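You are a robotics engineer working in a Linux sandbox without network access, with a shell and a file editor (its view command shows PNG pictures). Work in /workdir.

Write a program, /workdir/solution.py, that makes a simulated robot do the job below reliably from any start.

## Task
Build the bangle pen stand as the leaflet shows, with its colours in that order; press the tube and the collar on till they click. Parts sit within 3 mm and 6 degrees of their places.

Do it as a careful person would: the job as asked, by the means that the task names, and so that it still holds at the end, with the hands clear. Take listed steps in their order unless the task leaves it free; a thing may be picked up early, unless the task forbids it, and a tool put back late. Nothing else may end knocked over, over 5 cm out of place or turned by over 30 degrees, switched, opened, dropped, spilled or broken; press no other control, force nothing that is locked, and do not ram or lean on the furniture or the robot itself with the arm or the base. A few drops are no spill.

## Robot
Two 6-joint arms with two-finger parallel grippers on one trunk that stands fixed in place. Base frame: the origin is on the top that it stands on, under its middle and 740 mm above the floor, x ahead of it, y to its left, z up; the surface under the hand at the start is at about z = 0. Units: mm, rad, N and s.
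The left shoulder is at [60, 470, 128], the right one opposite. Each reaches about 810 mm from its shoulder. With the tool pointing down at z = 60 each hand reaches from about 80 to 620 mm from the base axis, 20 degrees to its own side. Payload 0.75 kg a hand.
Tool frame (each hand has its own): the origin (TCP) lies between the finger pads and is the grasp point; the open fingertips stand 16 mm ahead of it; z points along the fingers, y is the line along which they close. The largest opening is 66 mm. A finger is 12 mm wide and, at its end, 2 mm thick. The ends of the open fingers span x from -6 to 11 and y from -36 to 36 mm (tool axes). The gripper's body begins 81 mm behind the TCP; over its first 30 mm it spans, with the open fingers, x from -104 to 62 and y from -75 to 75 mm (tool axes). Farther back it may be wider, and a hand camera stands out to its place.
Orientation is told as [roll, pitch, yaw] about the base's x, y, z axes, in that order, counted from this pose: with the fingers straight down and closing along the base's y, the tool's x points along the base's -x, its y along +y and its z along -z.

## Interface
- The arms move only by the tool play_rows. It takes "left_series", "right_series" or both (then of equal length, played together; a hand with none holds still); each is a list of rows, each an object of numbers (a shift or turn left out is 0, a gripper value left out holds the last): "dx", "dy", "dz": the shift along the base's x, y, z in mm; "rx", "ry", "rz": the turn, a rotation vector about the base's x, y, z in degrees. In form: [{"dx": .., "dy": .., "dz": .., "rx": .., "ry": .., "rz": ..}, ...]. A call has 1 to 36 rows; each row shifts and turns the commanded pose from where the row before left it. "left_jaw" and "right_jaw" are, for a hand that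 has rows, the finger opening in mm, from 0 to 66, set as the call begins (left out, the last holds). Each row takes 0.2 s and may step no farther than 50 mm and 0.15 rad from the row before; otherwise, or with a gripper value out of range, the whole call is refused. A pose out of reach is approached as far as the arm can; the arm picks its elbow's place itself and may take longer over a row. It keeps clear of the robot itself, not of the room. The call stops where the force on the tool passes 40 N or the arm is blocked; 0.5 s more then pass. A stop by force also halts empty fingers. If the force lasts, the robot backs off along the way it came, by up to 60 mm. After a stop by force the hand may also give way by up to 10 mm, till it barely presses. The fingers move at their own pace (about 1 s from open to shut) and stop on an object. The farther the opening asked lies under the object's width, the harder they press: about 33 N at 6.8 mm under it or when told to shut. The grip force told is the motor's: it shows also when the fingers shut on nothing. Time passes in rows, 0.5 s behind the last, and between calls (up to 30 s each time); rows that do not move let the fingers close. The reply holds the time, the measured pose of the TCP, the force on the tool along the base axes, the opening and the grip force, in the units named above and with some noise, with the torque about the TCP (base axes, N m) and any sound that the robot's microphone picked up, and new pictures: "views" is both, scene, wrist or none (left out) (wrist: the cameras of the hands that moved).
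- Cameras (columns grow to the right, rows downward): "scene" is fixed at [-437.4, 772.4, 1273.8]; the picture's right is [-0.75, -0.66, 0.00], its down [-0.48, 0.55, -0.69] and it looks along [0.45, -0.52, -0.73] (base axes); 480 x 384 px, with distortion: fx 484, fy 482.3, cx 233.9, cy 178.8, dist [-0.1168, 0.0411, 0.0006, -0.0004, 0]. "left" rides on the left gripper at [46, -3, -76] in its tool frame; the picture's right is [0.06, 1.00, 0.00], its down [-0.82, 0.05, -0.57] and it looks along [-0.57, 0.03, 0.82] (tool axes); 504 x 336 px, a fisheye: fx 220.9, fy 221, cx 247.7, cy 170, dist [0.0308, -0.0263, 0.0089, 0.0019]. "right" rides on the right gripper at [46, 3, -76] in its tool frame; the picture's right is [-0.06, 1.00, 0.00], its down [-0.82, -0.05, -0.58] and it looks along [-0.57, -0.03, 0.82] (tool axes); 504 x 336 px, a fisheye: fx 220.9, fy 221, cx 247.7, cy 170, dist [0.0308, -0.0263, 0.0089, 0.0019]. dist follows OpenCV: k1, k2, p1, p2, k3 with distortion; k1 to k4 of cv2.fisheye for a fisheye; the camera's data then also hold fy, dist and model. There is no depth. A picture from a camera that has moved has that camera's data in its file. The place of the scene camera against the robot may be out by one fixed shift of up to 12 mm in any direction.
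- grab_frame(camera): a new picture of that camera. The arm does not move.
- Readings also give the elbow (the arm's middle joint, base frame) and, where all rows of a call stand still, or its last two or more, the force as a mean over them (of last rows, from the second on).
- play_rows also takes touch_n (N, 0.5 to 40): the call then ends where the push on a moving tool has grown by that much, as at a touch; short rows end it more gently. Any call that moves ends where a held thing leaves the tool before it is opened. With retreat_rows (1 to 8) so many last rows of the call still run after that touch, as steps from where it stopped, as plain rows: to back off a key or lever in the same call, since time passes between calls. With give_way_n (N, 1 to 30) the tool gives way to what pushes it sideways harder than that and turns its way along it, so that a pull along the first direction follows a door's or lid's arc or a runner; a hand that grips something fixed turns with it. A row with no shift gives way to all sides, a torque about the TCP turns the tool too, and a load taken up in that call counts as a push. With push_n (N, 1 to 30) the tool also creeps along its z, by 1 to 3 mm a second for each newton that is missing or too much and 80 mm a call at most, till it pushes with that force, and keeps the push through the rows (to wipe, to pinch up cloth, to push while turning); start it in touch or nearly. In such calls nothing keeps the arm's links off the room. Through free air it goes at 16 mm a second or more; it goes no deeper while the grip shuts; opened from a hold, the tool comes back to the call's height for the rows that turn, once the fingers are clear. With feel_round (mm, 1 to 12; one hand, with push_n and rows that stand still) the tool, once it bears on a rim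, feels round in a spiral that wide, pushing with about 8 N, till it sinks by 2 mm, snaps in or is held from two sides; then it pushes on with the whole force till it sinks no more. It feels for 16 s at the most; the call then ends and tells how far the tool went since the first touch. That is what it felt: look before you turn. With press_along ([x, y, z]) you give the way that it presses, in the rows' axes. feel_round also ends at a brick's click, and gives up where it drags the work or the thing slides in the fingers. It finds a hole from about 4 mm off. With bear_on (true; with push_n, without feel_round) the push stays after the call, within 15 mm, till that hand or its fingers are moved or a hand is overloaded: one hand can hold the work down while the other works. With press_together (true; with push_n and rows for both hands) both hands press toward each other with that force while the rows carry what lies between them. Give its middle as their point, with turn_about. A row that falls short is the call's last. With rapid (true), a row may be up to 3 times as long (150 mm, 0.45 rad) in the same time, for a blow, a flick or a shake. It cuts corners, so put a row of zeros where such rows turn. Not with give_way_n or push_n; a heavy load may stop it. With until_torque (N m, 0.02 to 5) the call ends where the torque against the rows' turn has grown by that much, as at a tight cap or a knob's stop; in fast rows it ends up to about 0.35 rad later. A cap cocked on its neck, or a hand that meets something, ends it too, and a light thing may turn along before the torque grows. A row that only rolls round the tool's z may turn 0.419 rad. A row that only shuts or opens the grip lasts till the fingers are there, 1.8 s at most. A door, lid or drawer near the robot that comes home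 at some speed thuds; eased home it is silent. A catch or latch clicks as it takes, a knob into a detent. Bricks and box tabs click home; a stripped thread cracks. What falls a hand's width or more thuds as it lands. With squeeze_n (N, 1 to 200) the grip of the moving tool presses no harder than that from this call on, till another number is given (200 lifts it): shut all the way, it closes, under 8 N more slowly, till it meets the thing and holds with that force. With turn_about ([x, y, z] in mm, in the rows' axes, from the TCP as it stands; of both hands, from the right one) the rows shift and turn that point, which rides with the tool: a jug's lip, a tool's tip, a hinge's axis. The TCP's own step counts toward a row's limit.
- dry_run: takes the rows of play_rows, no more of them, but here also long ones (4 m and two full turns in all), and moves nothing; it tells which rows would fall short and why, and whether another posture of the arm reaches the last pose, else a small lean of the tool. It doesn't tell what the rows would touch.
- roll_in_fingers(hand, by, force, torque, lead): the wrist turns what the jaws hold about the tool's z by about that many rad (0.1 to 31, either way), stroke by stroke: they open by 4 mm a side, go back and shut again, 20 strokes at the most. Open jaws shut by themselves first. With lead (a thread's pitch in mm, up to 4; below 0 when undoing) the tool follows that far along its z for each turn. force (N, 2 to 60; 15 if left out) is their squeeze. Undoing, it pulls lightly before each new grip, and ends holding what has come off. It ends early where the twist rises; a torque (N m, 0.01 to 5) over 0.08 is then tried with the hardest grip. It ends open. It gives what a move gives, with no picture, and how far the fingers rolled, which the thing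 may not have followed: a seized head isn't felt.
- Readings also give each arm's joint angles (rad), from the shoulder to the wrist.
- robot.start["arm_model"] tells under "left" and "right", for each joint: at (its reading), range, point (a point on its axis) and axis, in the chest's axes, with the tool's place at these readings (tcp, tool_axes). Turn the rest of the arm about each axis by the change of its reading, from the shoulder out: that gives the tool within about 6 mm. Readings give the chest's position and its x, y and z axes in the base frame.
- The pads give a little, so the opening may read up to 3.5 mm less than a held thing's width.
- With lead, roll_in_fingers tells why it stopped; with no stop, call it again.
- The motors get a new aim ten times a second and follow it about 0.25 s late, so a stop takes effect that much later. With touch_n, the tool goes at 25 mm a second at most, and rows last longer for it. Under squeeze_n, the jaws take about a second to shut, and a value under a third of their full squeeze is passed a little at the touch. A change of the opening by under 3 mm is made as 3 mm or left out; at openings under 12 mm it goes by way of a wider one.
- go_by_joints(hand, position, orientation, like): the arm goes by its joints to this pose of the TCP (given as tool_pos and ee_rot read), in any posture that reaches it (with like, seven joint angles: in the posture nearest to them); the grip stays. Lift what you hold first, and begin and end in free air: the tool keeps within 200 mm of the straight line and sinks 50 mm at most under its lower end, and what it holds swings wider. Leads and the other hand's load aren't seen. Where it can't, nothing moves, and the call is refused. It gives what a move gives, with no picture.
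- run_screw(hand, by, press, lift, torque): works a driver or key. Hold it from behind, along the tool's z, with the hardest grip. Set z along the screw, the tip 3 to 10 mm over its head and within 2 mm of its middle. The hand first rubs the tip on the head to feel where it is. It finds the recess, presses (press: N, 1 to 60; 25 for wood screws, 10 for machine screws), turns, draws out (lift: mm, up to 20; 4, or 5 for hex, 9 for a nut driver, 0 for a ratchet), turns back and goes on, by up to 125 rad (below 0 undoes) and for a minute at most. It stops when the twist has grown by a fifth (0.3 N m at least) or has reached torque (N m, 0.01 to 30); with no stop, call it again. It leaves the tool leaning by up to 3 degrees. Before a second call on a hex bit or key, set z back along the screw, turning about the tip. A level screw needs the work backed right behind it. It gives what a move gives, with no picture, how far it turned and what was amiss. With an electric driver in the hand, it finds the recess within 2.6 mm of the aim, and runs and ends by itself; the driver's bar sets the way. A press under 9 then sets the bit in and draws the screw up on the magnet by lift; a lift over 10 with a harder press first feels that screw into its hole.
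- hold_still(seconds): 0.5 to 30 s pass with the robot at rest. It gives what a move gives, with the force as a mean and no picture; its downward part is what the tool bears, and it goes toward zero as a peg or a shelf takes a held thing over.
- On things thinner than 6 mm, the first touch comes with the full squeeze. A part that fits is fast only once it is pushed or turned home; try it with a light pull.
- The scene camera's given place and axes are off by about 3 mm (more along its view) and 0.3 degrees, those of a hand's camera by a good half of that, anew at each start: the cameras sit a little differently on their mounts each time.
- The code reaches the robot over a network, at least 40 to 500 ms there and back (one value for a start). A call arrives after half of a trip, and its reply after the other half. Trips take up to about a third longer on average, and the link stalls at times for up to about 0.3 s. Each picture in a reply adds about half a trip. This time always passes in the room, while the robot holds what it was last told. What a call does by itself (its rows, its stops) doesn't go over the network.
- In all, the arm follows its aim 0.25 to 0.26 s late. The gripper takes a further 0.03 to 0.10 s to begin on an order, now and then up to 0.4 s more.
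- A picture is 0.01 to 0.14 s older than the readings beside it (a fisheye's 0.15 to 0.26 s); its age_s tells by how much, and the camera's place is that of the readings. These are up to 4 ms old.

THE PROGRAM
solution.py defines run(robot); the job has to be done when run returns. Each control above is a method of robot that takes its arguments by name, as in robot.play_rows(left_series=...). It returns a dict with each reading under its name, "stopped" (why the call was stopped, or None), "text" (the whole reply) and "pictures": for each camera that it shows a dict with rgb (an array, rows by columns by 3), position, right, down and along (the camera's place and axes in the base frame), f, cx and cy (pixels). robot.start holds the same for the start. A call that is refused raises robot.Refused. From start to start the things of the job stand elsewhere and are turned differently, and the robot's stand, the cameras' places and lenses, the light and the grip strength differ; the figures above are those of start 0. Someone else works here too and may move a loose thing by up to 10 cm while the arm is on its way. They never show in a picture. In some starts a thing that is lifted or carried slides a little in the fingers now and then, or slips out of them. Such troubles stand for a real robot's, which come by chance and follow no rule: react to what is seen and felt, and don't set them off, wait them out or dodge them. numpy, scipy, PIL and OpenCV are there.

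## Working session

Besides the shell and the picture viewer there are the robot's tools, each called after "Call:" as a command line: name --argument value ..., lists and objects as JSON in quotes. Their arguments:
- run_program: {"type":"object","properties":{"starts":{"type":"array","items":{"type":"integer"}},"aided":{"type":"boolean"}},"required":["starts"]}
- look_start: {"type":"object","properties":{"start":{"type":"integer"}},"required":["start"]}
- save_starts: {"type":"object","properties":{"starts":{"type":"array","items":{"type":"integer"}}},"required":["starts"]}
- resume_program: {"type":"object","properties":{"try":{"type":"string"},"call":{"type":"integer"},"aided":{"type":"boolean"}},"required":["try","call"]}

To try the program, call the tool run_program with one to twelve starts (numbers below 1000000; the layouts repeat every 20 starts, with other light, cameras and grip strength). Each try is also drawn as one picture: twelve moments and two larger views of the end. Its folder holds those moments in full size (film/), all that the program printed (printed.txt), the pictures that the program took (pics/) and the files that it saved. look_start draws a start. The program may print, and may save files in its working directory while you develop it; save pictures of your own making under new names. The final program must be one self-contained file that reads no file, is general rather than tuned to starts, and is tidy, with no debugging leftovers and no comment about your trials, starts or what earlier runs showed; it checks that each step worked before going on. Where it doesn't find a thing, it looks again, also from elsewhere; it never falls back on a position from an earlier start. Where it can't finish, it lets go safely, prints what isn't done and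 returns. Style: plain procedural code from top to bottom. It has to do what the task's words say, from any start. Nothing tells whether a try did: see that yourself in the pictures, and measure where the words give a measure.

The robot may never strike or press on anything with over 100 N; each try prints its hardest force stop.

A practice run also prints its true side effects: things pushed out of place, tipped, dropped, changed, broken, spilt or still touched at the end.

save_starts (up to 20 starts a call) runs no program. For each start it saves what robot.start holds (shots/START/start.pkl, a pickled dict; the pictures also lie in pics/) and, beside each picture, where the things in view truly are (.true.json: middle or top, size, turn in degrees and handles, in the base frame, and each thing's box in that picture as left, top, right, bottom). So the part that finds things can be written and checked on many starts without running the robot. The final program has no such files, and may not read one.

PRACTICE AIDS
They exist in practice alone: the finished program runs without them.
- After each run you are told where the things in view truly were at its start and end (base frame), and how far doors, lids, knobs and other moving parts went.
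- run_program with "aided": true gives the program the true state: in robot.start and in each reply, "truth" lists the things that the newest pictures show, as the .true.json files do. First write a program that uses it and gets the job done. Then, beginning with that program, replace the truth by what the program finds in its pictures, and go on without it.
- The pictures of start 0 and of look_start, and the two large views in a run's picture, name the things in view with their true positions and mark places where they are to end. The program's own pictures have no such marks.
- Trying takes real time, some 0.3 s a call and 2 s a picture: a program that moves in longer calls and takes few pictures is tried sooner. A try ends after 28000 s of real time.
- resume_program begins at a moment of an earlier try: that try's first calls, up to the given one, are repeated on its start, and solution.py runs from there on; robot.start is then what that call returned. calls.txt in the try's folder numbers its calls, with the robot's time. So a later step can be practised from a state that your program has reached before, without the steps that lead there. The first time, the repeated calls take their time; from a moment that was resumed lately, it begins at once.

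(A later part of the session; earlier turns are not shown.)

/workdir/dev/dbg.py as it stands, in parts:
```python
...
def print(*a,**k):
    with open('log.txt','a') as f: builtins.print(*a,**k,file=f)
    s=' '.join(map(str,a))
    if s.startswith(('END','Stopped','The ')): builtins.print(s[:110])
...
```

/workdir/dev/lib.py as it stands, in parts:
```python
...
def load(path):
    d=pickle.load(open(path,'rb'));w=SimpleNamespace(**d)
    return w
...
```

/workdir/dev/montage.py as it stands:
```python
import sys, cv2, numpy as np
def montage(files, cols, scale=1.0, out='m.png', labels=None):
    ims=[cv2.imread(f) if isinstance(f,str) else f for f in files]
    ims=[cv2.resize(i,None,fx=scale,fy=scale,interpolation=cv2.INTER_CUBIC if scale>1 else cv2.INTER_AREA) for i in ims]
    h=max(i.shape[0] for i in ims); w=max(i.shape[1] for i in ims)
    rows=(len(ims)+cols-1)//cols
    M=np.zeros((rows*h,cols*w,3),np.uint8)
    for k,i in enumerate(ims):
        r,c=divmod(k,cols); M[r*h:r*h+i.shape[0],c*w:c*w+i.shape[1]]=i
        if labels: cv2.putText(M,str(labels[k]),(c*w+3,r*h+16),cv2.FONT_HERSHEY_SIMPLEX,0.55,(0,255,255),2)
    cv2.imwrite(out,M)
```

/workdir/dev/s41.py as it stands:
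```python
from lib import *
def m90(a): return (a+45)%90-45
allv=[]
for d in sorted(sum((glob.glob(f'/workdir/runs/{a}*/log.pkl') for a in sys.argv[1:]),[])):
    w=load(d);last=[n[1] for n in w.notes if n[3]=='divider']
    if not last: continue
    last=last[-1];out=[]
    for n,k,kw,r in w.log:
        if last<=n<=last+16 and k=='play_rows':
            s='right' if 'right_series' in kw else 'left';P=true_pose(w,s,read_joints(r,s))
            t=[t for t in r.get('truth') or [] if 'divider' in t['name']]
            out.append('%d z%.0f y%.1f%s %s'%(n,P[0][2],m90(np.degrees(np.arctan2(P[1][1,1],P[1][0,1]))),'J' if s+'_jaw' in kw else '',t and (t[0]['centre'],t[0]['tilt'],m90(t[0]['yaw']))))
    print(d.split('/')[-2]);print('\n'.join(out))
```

View /workdir/runs/040_start171/film.png

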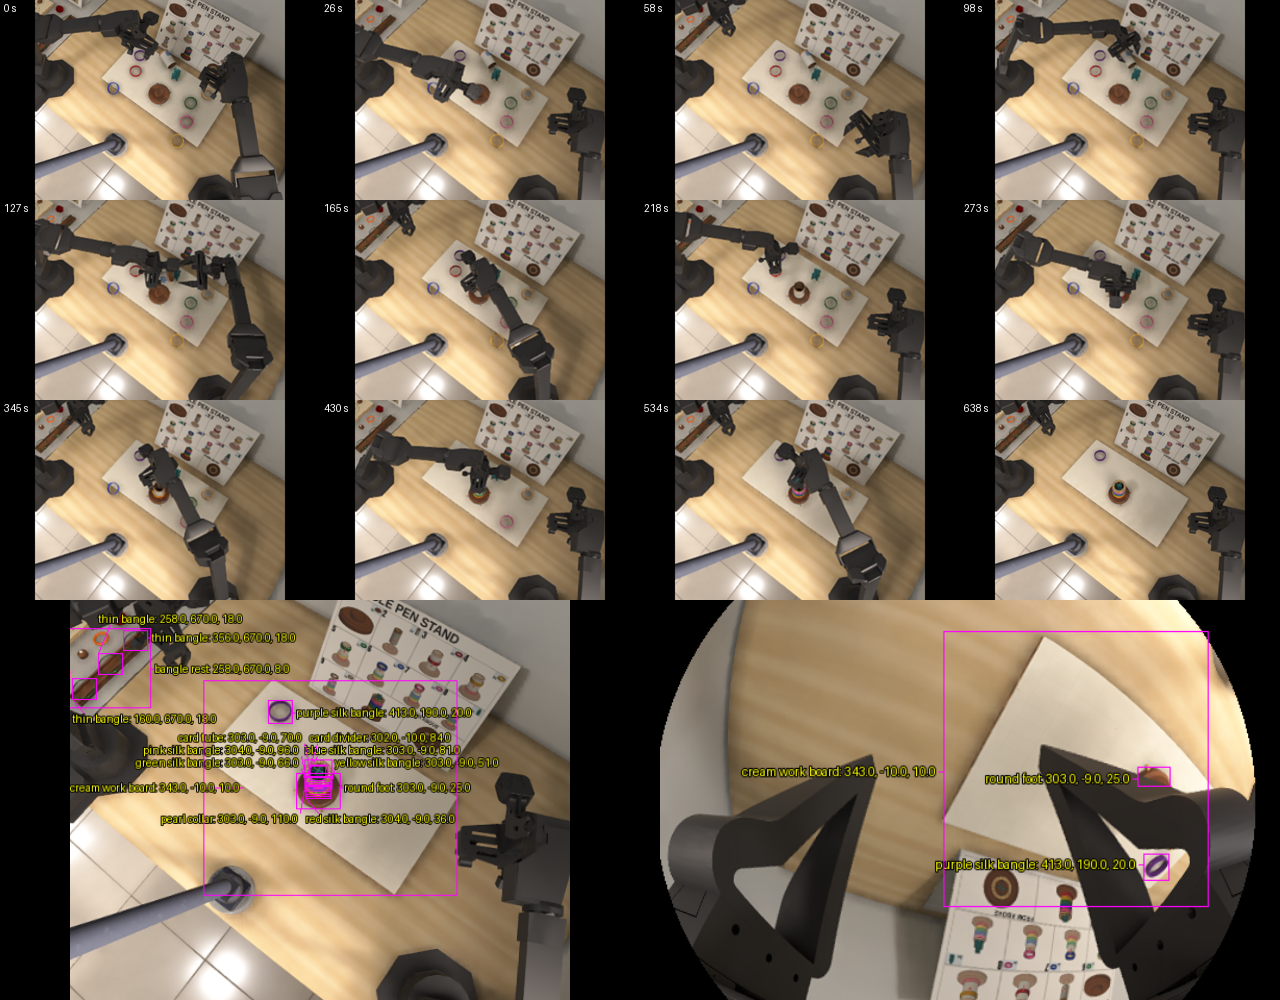

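```bash
cd /workdir; ls shots/0/pics start0/pics; python - <<'E'
import json,glob
d=json.load(open(sorted(glob.glob('shots/0/pics/*scene*.true.json'))[0]))
print({k:v for k,v in d.items() if k!='things'})
for t in d['things']:
    if 'divider' in t['name'] or 'tube' in t['name']: print(t)
E
```

```text
shots/0/pics:
000_left.json
000_left.png
000_left.true.json
000_right.json
000_right.png
000_right.true.json
000_scene.json
000_scene.png
000_scene.true.json

start0/pics:
000_left.json
000_left.png
000_right.json
000_right.png
000_scene.json
000_scene.png
{'time_s': 0.0}
{'name': 'card divider', 'centre': [433.0, 65.0, 58.0], 'size': [43.0, 43.0, 92.0], 'yaw': -107.0, 'tilt': 0, 'foot_top_z': [12.0, 104.0], 'box': [174, 175, 188, 199]}
{'name': 'card tube', 'centre': [424.0, 165.0, 37.0], 'size': [49.0, 49.0, 84.0], 'yaw': 155.0, 'tilt': 90, 'foot_top_z': [12.0, 61.0], 'box': [148, 198, 176, 211]}
```

```bash
cd /workdir/dev; ls -d ../runs/02[789]_start12[237]; python s41.py 027_start122 027_start123 027_start127 028_start127 028_start122 028_start123 | grep -v "^30[0-9]xx" | cut -c1-70 | awk '/start/{print;n=0;next} {n++; if(n<=13) print}'
```

```text
../runs/027_start122
../runs/027_start123
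../runs/027_start127
../runs/028_start127
027_start122
285 z193 y1.3 ([303.0, 42.0, 147.0], 1, 1.0)
286 z177 y1.4 ([303.0, 42.0, 131.0], 1, 1.0)
287 z167 y1.2 ([304.0, 43.0, 121.0], 1, 1.0)
288 z155 y1.3 ([303.0, 42.0, 109.0], 1, 1.0)
289 z142 y1.0 ([303.0, 42.0, 97.0], 1, 1.0)
290 z133 y1.2 ([302.0, 41.0, 87.0], 1, 1.0)
291 z136 y1.2 ([303.0, 44.0, 90.0], 1, 1.0)
292 z133 y1.1 ([304.0, 43.0, 87.0], 1, 1.0)
293 z130 y0.8 ([303.0, 43.0, 84.0], 1, 1.0)
294 z130 y1.0 ([303.0, 43.0, 84.0], 1, 1.0)
295 z129 y1.0 ([303.0, 43.0, 84.0], 0, 1.0)
296 z128 y1.2J ([303.0, 42.0, 84.0], 0, 1.0)
297 z175 y1.4 ([303.0, 43.0, 84.0], 0, -4.0)
027_start123
278 z198 y0.2 ([303.0, -61.0, 150.0], 0, 0.0)
279 z190 y-0.1 ([304.0, -59.0, 141.0], 1, 0.0)
280 z179 y0.1 ([303.0, -60.0, 131.0], 1, 0.0)
281 z164 y-0.1 ([303.0, -61.0, 115.0], 1, 0.0)
282 z153 y-0.1 ([303.0, -60.0, 104.0], 1, 0.0)
283 z140 y-0.1 ([303.0, -59.0, 91.0], 1, 0.0)
284 z135 y-0.1 ([303.0, -59.0, 86.0], 1, 0.0)
285 z132 y-0.1 ([303.0, -59.0, 84.0], 0, 0.0)
286 z132 y-0.0 ([303.0, -59.0, 84.0], 0, 0.0)
287 z132 y-0.0 ([303.0, -60.0, 84.0], 0, 0.0)
288 z132 y0.0 ([303.0, -60.0, 84.0], 1, 0.0)
289 z133 y-0.0 ([303.0, -60.0, 84.0], 1, 0.0)
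290 z133 y-0.1 ([303.0, -60.0, 84.0], 1, -1.0)
027_start127
280 z198 y3.3 ([301.0, -57.0, 148.0], 3, 3.0)
281 z188 y3.2 ([303.0, -57.0, 139.0], 2, 3.0)
282 z176 y3.3 ([302.0, -57.0, 127.0], 3, 3.0)
283 z163 y3.2 ([302.0, -57.0, 113.0], 3, 2.0)
284 z152 y3.1 ([302.0, -57.0, 103.0], 3, 2.0)
285 z142 y3.0 ([302.0, -57.0, 92.0], 3, 2.0)
286 z137 y2.9 ([302.0, -57.0, 87.0], 3, 2.0)
287 z134 y2.8 ([302.0, -57.0, 85.0], 2, 2.0)
288 z134 y2.6 ([302.0, -57.0, 84.0], 2, 2.0)
289 z134 y2.5 ([302.0, -57.0, 84.0], 2, 2.0)
290 z134 y2.3 ([302.0, -57.0, 84.0], 2, 2.0)
291 z134 y2.1 ([302.0, -57.0, 84.0], 2, 2.0)
292 z132 y2.9J ([302.0, -57.0, 85.0], 2, 1.0)
028_start127
293 z200 y0.3 ([303.0, -61.0, 149.0], 1, 0.0)
294 z190 y0.2 ([304.0, -60.0, 140.0], 1, -1.0)
295 z179 y0.3 ([303.0, -60.0, 129.0], 1, 0.0)
296 z165 y0.2 ([303.0, -61.0, 115.0], 1, 0.0)
297 z153 y0.1 ([303.0, -61.0, 103.0], 1, -1.0)
298 z142 y0.1 ([304.0, -60.0, 92.0], 1, -1.0)
299 z137 y0.1 ([303.0, -61.0, 87.0], 1, -1.0)
300 z134 y0.0 ([303.0, -61.0, 84.0], 1, -1.0)
301 z134 y0.1 ([303.0, -61.0, 84.0], 1, -1.0)
302 z134 y0.1J ([304.0, -60.0, 84.0], 0, -1.0)
303 z183 y-0.1 ([304.0, -60.0, 84.0], 0, -1.0)
304 z160 y-30.1J ([304.0, -60.0, 84.0], 0, -1.0)
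305 z160 y-30.1 ([304.0, -60.0, 84.0], 0, -1.0)
```

```bash
cd /workdir; cat src/p*.py > solution.py; awk 'length>120' solution.py; python -m pyflakes solution.py 2>&1 | head; python -c "import ast;ast.parse(open('solution.py').read());print('ok')"; grep -n "open(\|truth\|pickle" solution.py; wc -l solution.py; md5sum solution.py; rm -rf src_v3; cp -r src src_v3
```

```text
python3.13: No module named pyflakes
ok
1631 solution.py
667dfee1eccde37b3f0cbec8fb673c2b  solution.py
```

Call:
run_program --starts '[220,221,222,223,224,225]'

```text
start 220: the program ran to its end; ended at 751 s after 367 calls; force stops 0; side effects: none; picture: runs/041_start220/film.png
truly, at the start (base frame, mm): red silk bangle middle [323.0, 157.0, 20.0], turned -19.0 degrees; yellow silk bangle middle [174.0, -173.0, 14.0], turned -24.0 degrees; green silk bangle middle [438.0, -20.0, 20.0], turned 14.0 degrees; blue silk bangle middle [177.0, 63.0, 14.0], turned 64.0 degrees; pink silk bangle middle [280.0, -223.0, 20.0], turned -168.0 degrees; card divider middle [433.0, 65.0, 58.0], turned -107.0 degrees; card tube middle [424.0, 165.0, 37.0], turned 155.0 degrees; pearl collar middle [447.0, -120.0, 18.0], turned 36.0 degrees; purple silk bangle middle [413.0, 240.0, 20.0], turned -90.0 degrees; round foot middle [303.0, 40.0, 25.0], turned -90.0 degrees; cream work board middle [343.0, 40.0, 10.0], turned -90.0 degrees; pen stand leaflet middle [621.0, 24.0, 133.0], turned -86.0 degrees
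truly, at the end (base frame, mm): red silk bangle middle [304.0, 42.0, 36.0], turned 111.0 degrees; yellow silk bangle middle [303.0, 42.0, 51.0], turned -53.0 degrees; green silk bangle middle [303.0, 42.0, 66.0], turned 35.0 degrees; blue silk bangle middle [304.0, 42.0, 81.0], turned 93.0 degrees; pink silk bangle middle [303.0, 42.0, 96.0], turned -146.0 degrees; card divider middle [303.0, 42.0, 84.0], turned 178.0 degrees; card tube middle [303.0, 41.0, 70.0], turned 132.0 degrees; pearl collar middle [303.0, 41.0, 110.0], turned 65.0 degrees; purple silk bangle middle [413.0, 240.0, 20.0], turned -90.0 degrees; round foot middle [303.0, 41.0, 25.0], turned -90.0 degrees; cream work board middle [343.0, 40.0, 10.0], turned -90.0 degrees; thin bangle middle [258.0, 720.0, 18.0], turned -90.0 degrees; thin bangle middle [356.0, 720.0, 18.0], turned -90.0 degrees; bangle rest middle [258.0, 720.0, 8.0], turned -90.0 degrees
The pen stand is built.

start 221: the program ran to its end; ended at 614 s after 339 calls; force stops 0; side effects: none; picture: runs/041_start221/film.png
truly, at the start (base frame, mm): red silk bangle middle [203.0, 260.0, 20.0], turned -90.0 degrees; yellow silk bangle middle [71.0, -105.0, 8.0], turned -178.0 degrees; green silk bangle middle [307.0, -31.0, 20.0], turned -178.0 degrees; blue silk bangle middle [93.0, 134.0, 16.0], turned 162.0 degrees; pink silk bangle middle [99.0, -222.0, 16.0], turned -87.0 degrees; card divider middle [245.0, 156.0, 58.0], turned -101.0 degrees; card tube middle [356.0, 111.0, 37.0], turned 91.0 degrees; pearl collar middle [345.0, -175.0, 18.0], turned -105.0 degrees; purple silk bangle middle [313.0, 240.0, 20.0], turned -90.0 degrees; pen stand leaflet middle [529.0, 29.0, 133.0], turned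 -92.0 degrees; cream work board middle [243.0, 40.0, 10.0], turned -90.0 degrees; round foot middle [203.0, 40.0, 25.0], turned -90.0 degrees
truly, at the end (base frame, mm): red silk bangle middle [203.0, 40.0, 36.0], turned -128.0 degrees; yellow silk bangle middle [203.0, 41.0, 51.0], turned -78.0 degrees; green silk bangle middle [204.0, 41.0, 66.0], turned -157.0 degrees; blue silk bangle middle [203.0, 40.0, 81.0], turned 171.0 degrees; pink silk bangle middle [203.0, 40.0, 96.0], turned 140.0 degrees; card divider middle [202.0, 41.0, 84.0], turned -91.0 degrees; card tube middle [203.0, 41.0, 70.0], turned 84.0 degrees; pearl collar middle [203.0, 41.0, 110.0], turned -75.0 degrees; purple silk bangle middle [313.0, 240.0, 20.0], turned -90.0 degrees; round foot middle [203.0, 41.0, 25.0], turned -90.0 degrees; cream work board middle [243.0, 40.0, 10.0], turned -90.0 degrees; pen stand leaflet middle [529.0, 29.0, 133.0], turned -92.0 degrees; bangle rest middle [158.0, 720.0, 8.0], turned -90.0 degrees
The pen stand is built.

start 222: the program ran to its end; ended at 671 s after 351 calls; force stops 0; side effects: none; picture: runs/041_start222/film.png
truly, at the start (base frame, mm): red silk bangle middle [303.0, 260.0, 20.0], turned -90.0 degrees; yellow silk bangle middle [174.0, -63.0, 8.0], turned -102.0 degrees; green silk bangle middle [333.0, -53.0, 20.0], turned -89.0 degrees; blue silk bangle middle [184.0, 223.0, 15.0], turned -54.0 degrees; pink silk bangle middle [223.0, -250.0, 15.0], turned -45.0 degrees; card divider middle [408.0, 10.0, 58.0], turned -97.0 degrees; card tube middle [460.0, 120.0, 37.0], turned -162.0 degrees; pearl collar middle [330.0, -155.0, 18.0], turned 13.0 degrees; purple silk bangle middle [413.0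, 240.0, 20.0], turned -90.0 degrees; round foot middle [303.0, 40.0, 25.0], turned -90.0 degrees; cream work board middle [343.0, 40.0, 10.0], turned -90.0 degrees; pen stand leaflet middle [614.0, 4.0, 133.0], turned -89.0 degrees
truly, at the end (base frame, mm): red silk bangle middle [303.0, 41.0, 36.0], turned -110.0 degrees; yellow silk bangle middle [303.0, 41.0, 51.0], turned -143.0 degrees; green silk bangle middle [303.0, 42.0, 66.0], turned -89.0 degrees; blue silk bangle middle [303.0, 40.0, 81.0], turned -24.0 degrees; pink silk bangle middle [303.0, 41.0, 96.0], turned 105.0 degrees; card divider middle [303.0, 41.0, 84.0], turned -87.0 degrees; card tube middle [303.0, 41.0, 70.0], turned 5.0 degrees; pearl collar middle [303.0, 41.0, 110.0], turned 33.0 degrees; purple silk bangle middle [413.0, 240.0, 20.0], turned -90.0 degrees; round foot middle [303.0, 41.0, 25.0], turned -90.0 degrees; cream work board middle [343.0, 40.0, 10.0], turned -90.0 degrees; thin bangle middle [258.0, 720.0, 18.0], turned -90.0 degrees; bangle rest middle [258.0, 720.0, 8.0], turned -90.0 degrees
The pen stand is built.

start 223: the program ran to its end; ended at 604 s after 358 calls; force stops 0; side effects: none; picture: runs/041_start223/film.png
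truly, at the start (base frame, mm): red silk bangle middle [303.0, 160.0, 20.0], turned -90.0 degrees; yellow silk bangle middle [170.0, -228.0, 8.0], turned 139.0 degrees; green silk bangle middle [353.0, -205.0, 20.0], turned -90.0 degrees; blue silk bangle middle [218.0, 84.0, 20.0], turned 16.0 degrees; pink silk bangle middle [175.0, -28.0, 14.0], turned -40.0 degrees; card divider middle [444.0, -39.0, 58.0], turned -100.0 degrees; card tube middle [373.0, 37.0, 37.0], turned 170.0 degrees; pearl collar middle [463.0, -237.0, 18.0], turned 116.0 degrees; round foot middle [303.0, -60.0, 25.0], turned -90.0 degrees; purple silk bangle middle [413.0, 140.0, 20.0], turned -90.0 degrees; cream work board middle [343.0, -60.0, 10.0], turned -90.0 degrees; pen stand leaflet middle [620.0, -163.0, 133.0], turned -92.0 degrees
truly, at the end (base frame, mm): red silk bangle middle [304.0, -59.0, 36.0], turned -99.0 degrees; yellow silk bangle middle [302.0, -59.0, 51.0], turned 168.0 degrees; green silk bangle middle [303.0, -58.0, 66.0], turned -65.0 degrees; blue silk bangle middle [303.0, -58.0, 81.0], turned 5.0 degrees; pink silk bangle middle [303.0, -59.0, 96.0], turned -69.0 degrees; card divider middle [304.0, -59.0, 84.0], turned -93.0 degrees; card tube middle [304.0, -58.0, 70.0], turned 56.0 degrees; pearl collar middle [304.0, -58.0, 110.0], turned 27.0 degrees; purple silk bangle middle [413.0, 140.0, 20.0], turned -90.0 degrees; thin bangle middle [258.0, 620.0, 18.0], turned -90.0 degrees; bangle rest middle [258.0, 620.0, 8.0], turned -90.0 degrees; round foot middle [304.0, -58.0, 25.0], turned -89.0 degrees; thin bangle middle [160.0, 620.0, 18.0], turned -90.0 degrees; cream work board middle [343.0, -60.0, 10.0], turned -90.0 degrees; pen stand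 leaflet middle [620.0, -163.0, 133.0], turned -92.0 degrees; hanging ring middle [308.0, 725.0, 4.0], turned -90.0 degrees
The pen stand is built.

start 224: the program ran to its end; ended at 653 s after 369 calls; force stops 0; side effects: none; picture: runs/041_start224/film.png
truly, at the start (base frame, mm): red silk bangle middle [313.0, 126.0, 20.0], turned 4.0 degrees; yellow silk bangle middle [90.0, 80.0, 16.0], turned 171.0 degrees; green silk bangle middle [277.0, -62.0, 20.0], turned -154.0 degrees; blue silk bangle middle [116.0, -81.0, 20.0], turned 24.0 degrees; pink silk bangle middle [123.0, -244.0, 16.0], turned -70.0 degrees; card divider middle [376.0, -86.0, 58.0], turned 179.0 degrees; card tube middle [214.0, 182.0, 37.0], turned -118.0 degrees; pearl collar middle [232.0, -183.0, 18.0], turned -164.0 degrees; purple silk bangle middle [313.0, 240.0, 20.0], turned -90.0 degrees; cream work board middle [243.0, 40.0, 10.0], turned -90.0 degrees; round foot middle [203.0, 40.0, 25.0], turned -90.0 degrees; pen stand leaflet middle [523.0, 21.0, 133.0], turned -87.0 degrees
truly, at the end (base frame, mm): red silk bangle middle [203.0, 40.0, 36.0], turned -16.0 degrees; yellow silk bangle middle [204.0, 41.0, 51.0], turned 57.0 degrees; green silk bangle middle [204.0, 42.0, 66.0], turned -94.0 degrees; blue silk bangle middle [203.0, 40.0, 81.0], turned 15.0 degrees; pink silk bangle middle [203.0, 40.0, 96.0], turned 18.0 degrees; card divider middle [204.0, 40.0, 84.0], turned -179.0 degrees; card tube middle [203.0, 41.0, 70.0], turned 19.0 degrees; pearl collar middle [203.0, 41.0, 110.0], turned -144.0 degrees; purple silk bangle middle [313.0, 240.0, 20.0], turned -90.0 degrees; round foot middle [203.0, 41.0, 25.0], turned -91.0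 degrees; cream work board middle [243.0, 40.0, 10.0], turned -90.0 degrees; pen stand leaflet middle [523.0, 21.0, 133.0], turned -87.0 degrees
The pen stand is built.

start 225: the program ran to its end; ended at 668 s after 358 calls; force stops 0; side effects: none; picture: runs/041_start225/film.png
truly, at the start (base frame, mm): red silk bangle middle [252.0, 158.0, 20.0], turned -15.0 degrees; yellow silk bangle middle [131.0, -29.0, 14.0], turned 29.0 degrees; green silk bangle middle [275.0, -136.0, 20.0], turned -109.0 degrees; blue silk bangle middle [154.0, 136.0, 20.0], turned 10.0 degrees; pink silk bangle middle [125.0, -172.0, 14.0], turned -100.0 degrees; card divider middle [430.0, 161.0, 58.0], turned 177.0 degrees; card tube middle [414.0, -12.0, 37.0], turned -160.0 degrees; pearl collar middle [403.0, -179.0, 18.0], turned 35.0 degrees; round foot middle [253.0, -10.0, 25.0], turned -90.0 degrees; cream work board middle [293.0, -10.0, 10.0], turned -90.0 degrees; pen stand leaflet middle [573.0, -105.0, 133.0], turned -89.0 degrees; purple silk bangle middle [363.0, 190.0, 20.0], turned -90.0 degrees
truly, at the end (base frame, mm): red silk bangle middle [254.0, -11.0, 36.0], turned -25.0 degrees; yellow silk bangle middle [254.0, -12.0, 51.0], turned 58.0 degrees; green silk bangle middle [254.0, -12.0, 66.0], turned -99.0 degrees; blue silk bangle middle [253.0, -12.0, 81.0], turned 7.0 degrees; pink silk bangle middle [253.0, -10.0, 96.0], turned -130.0 degrees; card divider middle [252.0, -12.0, 84.0], turned -179.0 degrees; card tube middle [253.0, -11.0, 70.0], turned -53.0 degrees; pearl collar middle [253.0, -11.0, 110.0], turned 56.0 degrees; purple silk bangle middle [363.0, 190.0, 20.0], turned -90.0 degrees; thin bangle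 middle [306.0, 670.0, 18.0], turned -90.0 degrees; thin bangle middle [208.0, 670.0, 18.0], turned -90.0 degrees; bangle rest middle [208.0, 670.0, 8.0], turned -90.0 degrees; pen stand leaflet middle [573.0, -105.0, 133.0], turned -89.0 degrees; round foot middle [253.0, -11.0, 25.0], turned -90.0 degrees; cream work board middle [293.0, -10.0, 10.0], turned -90.0 degrees; thin bangle middle [110.0, 670.0, 18.0], turned -90.0 degrees
divider: something stops the fingers short of the divider
The pen stand is built.
```

Call:
run_program --starts '[226,227,228,229,230,231]'

```text
start 226: the program ran to its end; ended at 1855 s after 959 calls; force stops 0; side effects: none; picture: runs/042_start226/film.png
truly, at the start (base frame, mm): red silk bangle middle [423.0, 139.0, 20.0], turned 129.0 degrees; yellow silk bangle middle [231.0, 161.0, 20.0], turned -13.0 degrees; green silk bangle middle [353.0, -105.0, 20.0], turned -90.0 degrees; blue silk bangle middle [173.0, -151.0, 13.0], turned -25.0 degrees; pink silk bangle middle [194.0, 26.0, 17.0], turned -38.0 degrees; card divider middle [447.0, -68.0, 58.0], turned 87.0 degrees; card tube middle [468.0, 30.0, 37.0], turned 150.0 degrees; pearl collar middle [461.0, -154.0, 18.0], turned 104.0 degrees; round foot middle [303.0, 40.0, 25.0], turned -90.0 degrees; cream work board middle [343.0, 40.0, 10.0], turned -90.0 degrees; purple silk bangle middle [413.0, 240.0, 20.0], turned -90.0 degrees; pen stand leaflet middle [630.0, 43.0, 133.0], turned -89.0 degrees
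truly, at the end (base frame, mm): red silk bangle middle [301.0, 36.0, 40.0], turned 78.0 degrees; yellow silk bangle middle [303.0, 36.0, 55.0], turned -58.0 degrees; green silk bangle middle [304.0, 37.0, 69.0], turned -105.0 degrees; blue silk bangle middle [305.0, 38.0, 84.0], turned -66.0 degrees; pink silk bangle middle [306.0, 39.0, 99.0], turned -39.0 degrees; card divider middle [305.0, 38.0, 88.0], turned -1.0 degrees; card tube middle [303.0, 37.0, 74.0], turned 137.0 degrees; pearl collar middle [461.0, -154.0, 18.0], turned 104.0 degrees; purple silk bangle middle [413.0, 240.0, 20.0], turned -90.0 degrees; round foot middle [300.0, 35.0, 29.0], turned -113.0 degrees; cream work board middle [343.0, 40.0, 10.0], turned -90.0 degrees; thin bangle middle [258.0, 720.0, 18.0], turned -90.0 degrees; thin bangle middle [356.0, 720.0, 18.0], turned -90.0 degrees; bangle rest middle [258.0, 720.0, 8.0], turned -90.0 degrees
divider: the divider does not go on
divider: the right arm was stopped: stopped in row 36 (right hand): the held thing left the tool; the commanded pose is now the measured one
divider: the divider does not go on
divider: the divider is not to be seen
divider: the divider is not to be seen
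divider: the divider is not to be seen
Stopped: the divider is not in its place. Not done: divider, collar.

start 227: the program ran to its end; ended at 617 s after 360 calls; force stops 0; side effects: none; picture: runs/042_start227/film.png
truly, at the start (base frame, mm): red silk bangle middle [323.0, 149.0, 20.0], turned -14.0 degrees; yellow silk bangle middle [230.0, -181.0, 20.0], turned -172.0 degrees; green silk bangle middle [467.0, -191.0, 20.0], turned -74.0 degrees; blue silk bangle middle [208.0, 63.0, 20.0], turned -132.0 degrees; pink silk bangle middle [211.0, -295.0, 20.0], turned -28.0 degrees; card divider middle [403.0, -94.0, 58.0], turned 2.0 degrees; card tube middle [420.0, 7.0, 37.0], turned -172.0 degrees; pearl collar middle [456.0, -284.0, 18.0], turned 97.0 degrees; purple silk bangle middle [413.0, 140.0, 20.0], turned -90.0 degrees; round foot middle [303.0, -60.0, 25.0], turned -90.0 degrees; cream work board middle [343.0, -60.0, 10.0], turned -90.0 degrees; pen stand leaflet middle [614.0, -142.0, 133.0], turned -90.0 degrees
truly, at the end (base frame, mm): red silk bangle middle [303.0, -58.0, 36.0], turned -33.0 degrees; yellow silk bangle middle [303.0, -59.0, 51.0], turned -147.0 degrees; green silk bangle middle [303.0, -60.0, 66.0], turned -174.0 degrees; blue silk bangle middle [303.0, -59.0, 81.0], turned -141.0 degrees; pink silk bangle middle [303.0, -59.0, 96.0], turned -17.0 degrees; card divider middle [304.0, -58.0, 84.0], turned 91.0 degrees; card tube middle [303.0, -59.0, 70.0], turned -55.0 degrees; pearl collar middle [303.0, -59.0, 110.0], turned 24.0 degrees; purple silk bangle middle [413.0, 140.0, 20.0], turned -90.0 degrees; thin bangle middle [258.0, 620.0, 18.0], turned -90.0 degrees; bangle rest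 middle [258.0, 620.0, 8.0], turned -90.0 degrees; round foot middle [303.0, -59.0, 25.0], turned -90.0 degrees; cream work board middle [343.0, -60.0, 10.0], turned -90.0 degrees; pen stand leaflet middle [614.0, -142.0, 133.0], turned -90.0 degrees; pearl stand middle [238.0, 725.0, 7.0], turned -90.0 degrees
The pen stand is built.

start 228: the program ran to its end; ended at 1375 s after 750 calls; force stops 0; side effects: none; picture: runs/042_start228/film.png
truly, at the start (base frame, mm): red silk bangle middle [285.0, 227.0, 20.0], turned -171.0 degrees; yellow silk bangle middle [117.0, -67.0, 8.0], turned -80.0 degrees; green silk bangle middle [288.0, -69.0, 20.0], turned -6.0 degrees; blue silk bangle middle [136.0, 24.0, 15.0], turned -116.0 degrees; pink silk bangle middle [153.0, -232.0, 15.0], turned -178.0 degrees; card divider middle [373.0, 53.0, 58.0], turned -145.0 degrees; card tube middle [327.0, 137.0, 37.0], turned 141.0 degrees; pearl collar middle [268.0, -173.0, 18.0], turned 144.0 degrees; round foot middle [253.0, 40.0, 25.0], turned -90.0 degrees; cream work board middle [293.0, 40.0, 10.0], turned -90.0 degrees; purple silk bangle middle [363.0, 240.0, 20.0], turned -90.0 degrees; pen stand leaflet middle [564.0, 67.0, 133.0], turned -92.0 degrees
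truly, at the end (base frame, mm): red silk bangle middle [253.0, 41.0, 36.0], turned -106.0 degrees; yellow silk bangle middle [253.0, 40.0, 51.0], turned -109.0 degrees; green silk bangle middle [253.0, 40.0, 66.0], turned 5.0 degrees; blue silk bangle middle [253.0, 40.0, 81.0], turned -158.0 degrees; pink silk bangle middle [254.0, 40.0, 96.0], turned 12.0 degrees; card divider middle [253.0, 40.0, 84.0], turned -180.0 degrees; card tube middle [253.0, 40.0, 70.0], turned 168.0 degrees; pearl collar middle [253.0, 40.0, 110.0], turned 153.0 degrees; purple silk bangle middle [363.0, 240.0, 20.0], turned -90.0 degrees; round foot middle [253.0, 40.0, 25.0], turned -90.0 degrees; cream work board middle [293.0, 40.0, 10.0], turned -90.0 degrees; thin bangle middle [306.0, 720.0, 18.0], turned -90.0 degrees; pen stand leaflet middle [564.0, 67.0, 133.0], turned -92.0 degrees; bangle rest middle [208.0, 720.0, 8.0], turned -90.0 degrees
red: the red does not go on
red: the red does not go on
red: the red does not go on
red: there is no room to take the red
The pen stand is built.

start 229: the program ran to its end; ended at 725 s after 358 calls; force stops 0; side effects: none; picture: runs/042_start229/film.png
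truly, at the start (base frame, mm): red silk bangle middle [260.0, 226.0, 20.0], turned 93.0 degrees; yellow silk bangle middle [140.0, -23.0, 16.0], turned -118.0 degrees; green silk bangle middle [250.0, -70.0, 20.0], turned 105.0 degrees; blue silk bangle middle [164.0, 304.0, 17.0], turned 123.0 degrees; pink silk bangle middle [208.0, -246.0, 18.0], turned 39.0 degrees; card divider middle [279.0, 135.0, 58.0], turned 103.0 degrees; card tube middle [388.0, 113.0, 37.0], turned 166.0 degrees; pearl collar middle [404.0, -10.0, 18.0], turned 178.0 degrees; purple silk bangle middle [363.0, 240.0, 20.0], turned -90.0 degrees; round foot middle [253.0, 40.0, 25.0], turned -90.0 degrees; cream work board middle [293.0, 40.0, 10.0], turned -90.0 degrees; pen stand leaflet middle [572.0, 81.0, 133.0], turned -88.0 degrees
truly, at the end (base frame, mm): red silk bangle middle [253.0, 41.0, 36.0], turned -35.0 degrees; yellow silk bangle middle [253.0, 41.0, 51.0], turned 119.0 degrees; green silk bangle middle [253.0, 42.0, 66.0], turned 126.0 degrees; blue silk bangle middle [253.0, 40.0, 81.0], turned 127.0 degrees; pink silk bangle middle [253.0, 40.0, 96.0], turned 92.0 degrees; card divider middle [253.0, 42.0, 84.0], turned 90.0 degrees; card tube middle [253.0, 41.0, 70.0], turned 69.0 degrees; pearl collar middle [253.0, 41.0, 110.0], turned -162.0 degrees; purple silk bangle middle [363.0, 240.0, 20.0], turned -90.0 degrees; round foot middle [253.0, 41.0, 25.0], turned -89.0 degrees; cream work board middle [293.0, 40.0, 10.0], turned -90.0 degrees; pen stand leaflet middle [572.0, 81.0, 133.0], turned -88.0 degrees; thin bangle middle [306.0, 720.0, 18.0], turned -90.0 degrees; thin bangle middle [208.0, 720.0, 18.0], turned -90.0 degrees; bangle rest middle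 [208.0, 720.0, 8.0], turned -90.0 degrees
The pen stand is built.

start 230: the program ran to its end; ended at 651 s after 402 calls; force stops 0; side effects: none; picture: runs/042_start230/film.png
truly, at the start (base frame, mm): red silk bangle middle [319.0, 163.0, 20.0], turned -153.0 degrees; yellow silk bangle middle [198.0, -253.0, 18.0], turned -119.0 degrees; green silk bangle middle [353.0, -205.0, 20.0], turned -90.0 degrees; blue silk bangle middle [187.0, 82.0, 15.0], turned 132.0 degrees; pink silk bangle middle [283.0, -280.0, 20.0], turned -90.0 degrees; card divider middle [400.0, -106.0, 58.0], turned 62.0 degrees; card tube middle [388.0, 61.0, 37.0], turned -157.0 degrees; pearl collar middle [432.0, -219.0, 18.0], turned 169.0 degrees; purple silk bangle middle [413.0, 140.0, 20.0], turned -90.0 degrees; round foot middle [303.0, -60.0, 25.0], turned -90.0 degrees; cream work board middle [343.0, -60.0, 10.0], turned -90.0 degrees; pen stand leaflet middle [616.0, -85.0, 133.0], turned -91.0 degrees
truly, at the end (base frame, mm): red silk bangle middle [301.0, -59.0, 36.0], turned -166.0 degrees; yellow silk bangle middle [303.0, -58.0, 51.0], turned -168.0 degrees; green silk bangle middle [302.0, -60.0, 66.0], turned -60.0 degrees; blue silk bangle middle [302.0, -58.0, 81.0], turned 107.0 degrees; pink silk bangle middle [303.0, -58.0, 96.0], turned -78.0 degrees; card divider middle [303.0, -59.0, 84.0], turned 92.0 degrees; card tube middle [302.0, -59.0, 70.0], turned 58.0 degrees; pearl collar middle [302.0, -59.0, 110.0], turned -161.0 degrees; purple silk bangle middle [413.0, 140.0, 20.0], turned -90.0 degrees; thin bangle middle [258.0, 620.0, 18.0], turned -90.0 degrees; thin bangle middle [356.0, 620.0, 18.0], turned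 -90.0 degrees; bangle rest middle [258.0, 620.0, 8.0], turned -90.0 degrees; thin bangle middle [160.0, 620.0, 18.0], turned -90.0 degrees; round foot middle [302.0, -59.0, 25.0], turned -92.0 degrees; cream work board middle [343.0, -60.0, 10.0], turned -90.0 degrees; hanging ring middle [308.0, 725.0, 4.0], turned -90.0 degrees
The pen stand is built.

start 231: the program ran to its end; ended at 671 s after 350 calls; force stops 0; side effects: none; picture: runs/042_start231/film.png
truly, at the start (base frame, mm): red silk bangle middle [331.0, 153.0, 20.0], turned 94.0 degrees; yellow silk bangle middle [174.0, -202.0, 14.0], turned 159.0 degrees; green silk bangle middle [353.0, -155.0, 20.0], turned -90.0 degrees; blue silk bangle middle [196.0, 183.0, 17.0], turned 36.0 degrees; pink silk bangle middle [268.0, -189.0, 20.0], turned -77.0 degrees; card divider middle [418.0, -24.0, 58.0], turned -33.0 degrees; card tube middle [471.0, 60.0, 37.0], turned -24.0 degrees; pearl collar middle [439.0, -195.0, 18.0], turned -73.0 degrees; round foot middle [303.0, -10.0, 25.0], turned -90.0 degrees; cream work board middle [343.0, -10.0, 10.0], turned -90.0 degrees; purple silk bangle middle [413.0, 190.0, 20.0], turned -90.0 degrees; pen stand leaflet middle [622.0, -27.0, 133.0], turned -89.0 degrees
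truly, at the end (base frame, mm): red silk bangle middle [303.0, -8.0, 36.0], turned 74.0 degrees; yellow silk bangle middle [304.0, -9.0, 51.0], turned 142.0 degrees; green silk bangle middle [304.0, -9.0, 66.0], turned -75.0 degrees; blue silk bangle middle [303.0, -10.0, 81.0], turned -157.0 degrees; pink silk bangle middle [303.0, -9.0, 96.0], turned -67.0 degrees; card divider middle [303.0, -10.0, 84.0], turned 3.0 degrees; card tube middle [303.0, -9.0, 70.0], turned 2.0 degrees; pearl collar middle [303.0, -9.0, 110.0], turned -44.0 degrees; purple silk bangle middle [413.0, 190.0, 20.0], turned -90.0 degrees; thin bangle middle [258.0, 670.0, 18.0], turned -90.0 degrees; thin bangle middle [356.0, 670.0, 18.0], turned -90.0 degrees; bangle rest middle [258.0, 670.0, 8.0], turned -90.0 degrees; thin bangle middle [160.0, 670.0, 18.0], turned -90.0 degrees; round foot middle [303.0, -9.0, 25.0], turned -91.0 degrees; cream work board middle [343.0, -10.0, 10.0], turned -90.0 degrees
The pen stand is built.
```

```bash
cd /workdir; ls runs/041_start225 | head; sed -n 255,300p runs/041_start225/calls.txt | cut -c1-200; ls runs/041_start225/pics | grep png | tr '\n' ' '; cat dev/pm.py
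```

```text
calls.txt
film
film.png
pics
printed.txt
solution.py
255 497.4 s play_rows
256 500.5 s play_rows
257 500.7 s dry_run
258 503.9 s play_rows
259 504.8 s play_rows
260 506.8 s play_rows
261 507.7 s play_rows
262 511.6 s play_rows
263 512.8 s play_rows
264 514.0 s play_rows
265 516.3 s play_rows
266 517.5 s play_rows
267 520.2 s play_rows
268 523.5 s play_rows
269 524.3 s play_rows
270 527.8 s play_rows
271 531.0 s play_rows
272 531.9 s play_rows
273 532.4 s dry_run
274 536.2 s play_rows
275 537.1 s play_rows
276 539.1 s play_rows
277 540.0 s play_rows
278 543.9 s play_rows
279 545.1 s play_rows
280 546.4 s play_rows
281 547.7 s play_rows
282 548.5 s play_rows
283 550.4 s play_rows
284 552.5 s play_rows
285 553.3 s play_rows
286 556.3 s play_rows
287 557.1 s play_rows
288 558.7 s play_rows
289 559.6 s play_rows
290 561.0 s play_rows
291 562.0 s play_rows
292 563.1 s play_rows
293 564.1 s play_rows
294 565.2 s play_rows
295 566.1 s play_rows
296 569.5 s play_rows
297 571.1 s play_rows
298 572.8 s play_rows
299 574.5 s play_rows
300 577.1 s play_rows
000_left.png 000_right.png 000_scene.png 002_left.png 004_left.png 006_left.png 008_left.png 009_left.png 011_left.png 012_left.png 015_right.png 017_right.png 019_right.png 021_right.png 022_right.png 024_right.png 025_right.png 032_right.png 034_right.png 042_right.png 045_right.png 047_left.png 050_left.png 062_left.png 066_left.png 071_left.png 079_left.png 088_left.png 092_right.png 109_left.png 111_left.png 119_left.png 121_left.png 125_left.png 132_left.png 148_left.png 153_right.png 155_right.png 163_right.png 165_right.png 168_right.png 174_right.png 187_right.png 190_right.png 192_right.png 200_right.png 202_right.png 206_right.png 213_right.png 224_right.png 228_left.png 230_left.png 238_left.png 240_left.png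 243_left.png 251_left.png 260_left.png 265_right.png 267_right.png 274_right.png 277_right.png 281_right.png 287_right.png 295_right.png 300_left.png 302_left.png 310_right.png 314_left.png 317_left.png 319_left.png 327_left.png 330_left.png 332_left.png 338_left.png 353_left.png 357_right.png 359_right.png 365_right.png 367_right.png 374_right.png 379_right.png 384_right.png 386_right.png import sys,glob,cv2
from montage import montage
run=glob.glob(f'/workdir/runs/{sys.argv[1]}*')[0];a,b=int(sys.argv[2]),int(sys.argv[3])
fs=[f for f in sorted(glob.glob(run+'/pics/*.png')) if a<=int(f.split('/')[-1][:3])<=b]
montage([cv2.imread(f)[::-1,::-1][40:,70:-70].copy() for f in fs],4,1.3,sys.argv[4] if len(sys.argv)>4 else '/workdir/m.png',[f.split('/')[-1] for f in fs])
```

```bash
cd /workdir; cat src/p*.py dev/dbg.py > solution.py; ls runs/042_start226/pics | grep png | tr '\n' ' ' | cut -c1-2000; echo; ls runs/042_start228/pics | grep png | tr '\n' ' ' | cut -c1-900
```

```text
000_left.png 000_right.png 000_scene.png 002_left.png 004_left.png 006_left.png 008_left.png 009_left.png 011_left.png 012_left.png 015_right.png 017_right.png 019_right.png 021_right.png 022_right.png 024_right.png 025_right.png 032_left.png 034_left.png 043_left.png 046_left.png 049_right.png 051_right.png 064_right.png 068_right.png 073_right.png 085_right.png 092_right.png 095_left.png 1001_right.png 1003_right.png 1005_right.png 1007_right.png 1009_right.png 1011_right.png 1014_left.png 1016_left.png 1020_left.png 1023_right.png 111_left.png 113_left.png 116_left.png 118_left.png 121_left.png 123_left.png 131_left.png 133_left.png 137_left.png 142_left.png 162_left.png 165_left.png 168_left.png 175_left.png 177_left.png 182_left.png 188_left.png 190_left.png 195_left.png 202_left.png 219_left.png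 223_right.png 225_right.png 233_right.png 235_right.png 239_right.png 244_right.png 256_right.png 259_right.png 262_right.png 269_right.png 271_right.png 275_right.png 281_right.png 292_right.png 296_left.png 298_left.png 305_left.png 308_left.png 314_left.png 320_left.png 329_left.png 333_right.png 335_right.png 343_right.png 345_right.png 351_right.png 352_right.png 355_right.png 359_right.png 363_right.png 365_right.png 368_right.png 373_right.png 375_right.png 378_right.png 384_right.png 387_right.png 392_right.png 397_right.png 399_right.png 403_right.png 408_right.png 410_right.png 415_right.png 420_right.png 422_right.png 426_right.png 429_left.png 432_left.png 436_right.png 438_right.png 447_right.png 450_right.png 452_left.png 454_left.png 465_left.png 470_left.png 473_left.png 478_left.png 480_left.png 483_left.png 488_left.png 490_left.png 493_left.png 498_left.png 500_left.png 505_left.png 511_left.png 513_left.png 517_left.png 522_left.png 524_left.png 529_left.png 535_left.png 537_left.png 541_left.png 546_left.png 548_left.png 550_left.png 555_left.png 558_left.png 579_left.png 582_right.png 586_left.png 588_left.png 596_left.png 599_left.png 602_left.pn

000_left.png 000_right.png 000_scene.png 002_left.png 004_left.png 006_left.png 008_left.png 009_left.png 011_left.png 012_left.png 015_right.png 017_right.png 019_right.png 021_right.png 022_right.png 024_right.png 025_right.png 032_left.png 034_left.png 043_left.png 046_left.png 048_right.png 051_right.png 063_right.png 067_right.png 071_right.png 079_right.png 088_right.png 091_left.png 111_left.png 113_left.png 121_left.png 124_left.png 127_left.png 132_left.png 135_left.png 138_left.png 142_left.png 144_left.png 148_left.png 153_left.png 155_left.png 160_left.png 165_left.png 167_left.png 171_left.png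 176_left.png 178_left.png 181_left.png 187_left.png 189_left.png 192_left.png 198_left.png 200_left.png 203_left.png 208_left.png 211_left.png 229_left.png 232_right.png 237_left.png 239_left.png 246_left.png 249_left.png 252_left.png 257_left.png 259_left.png 262_left.png 268_left.png
```

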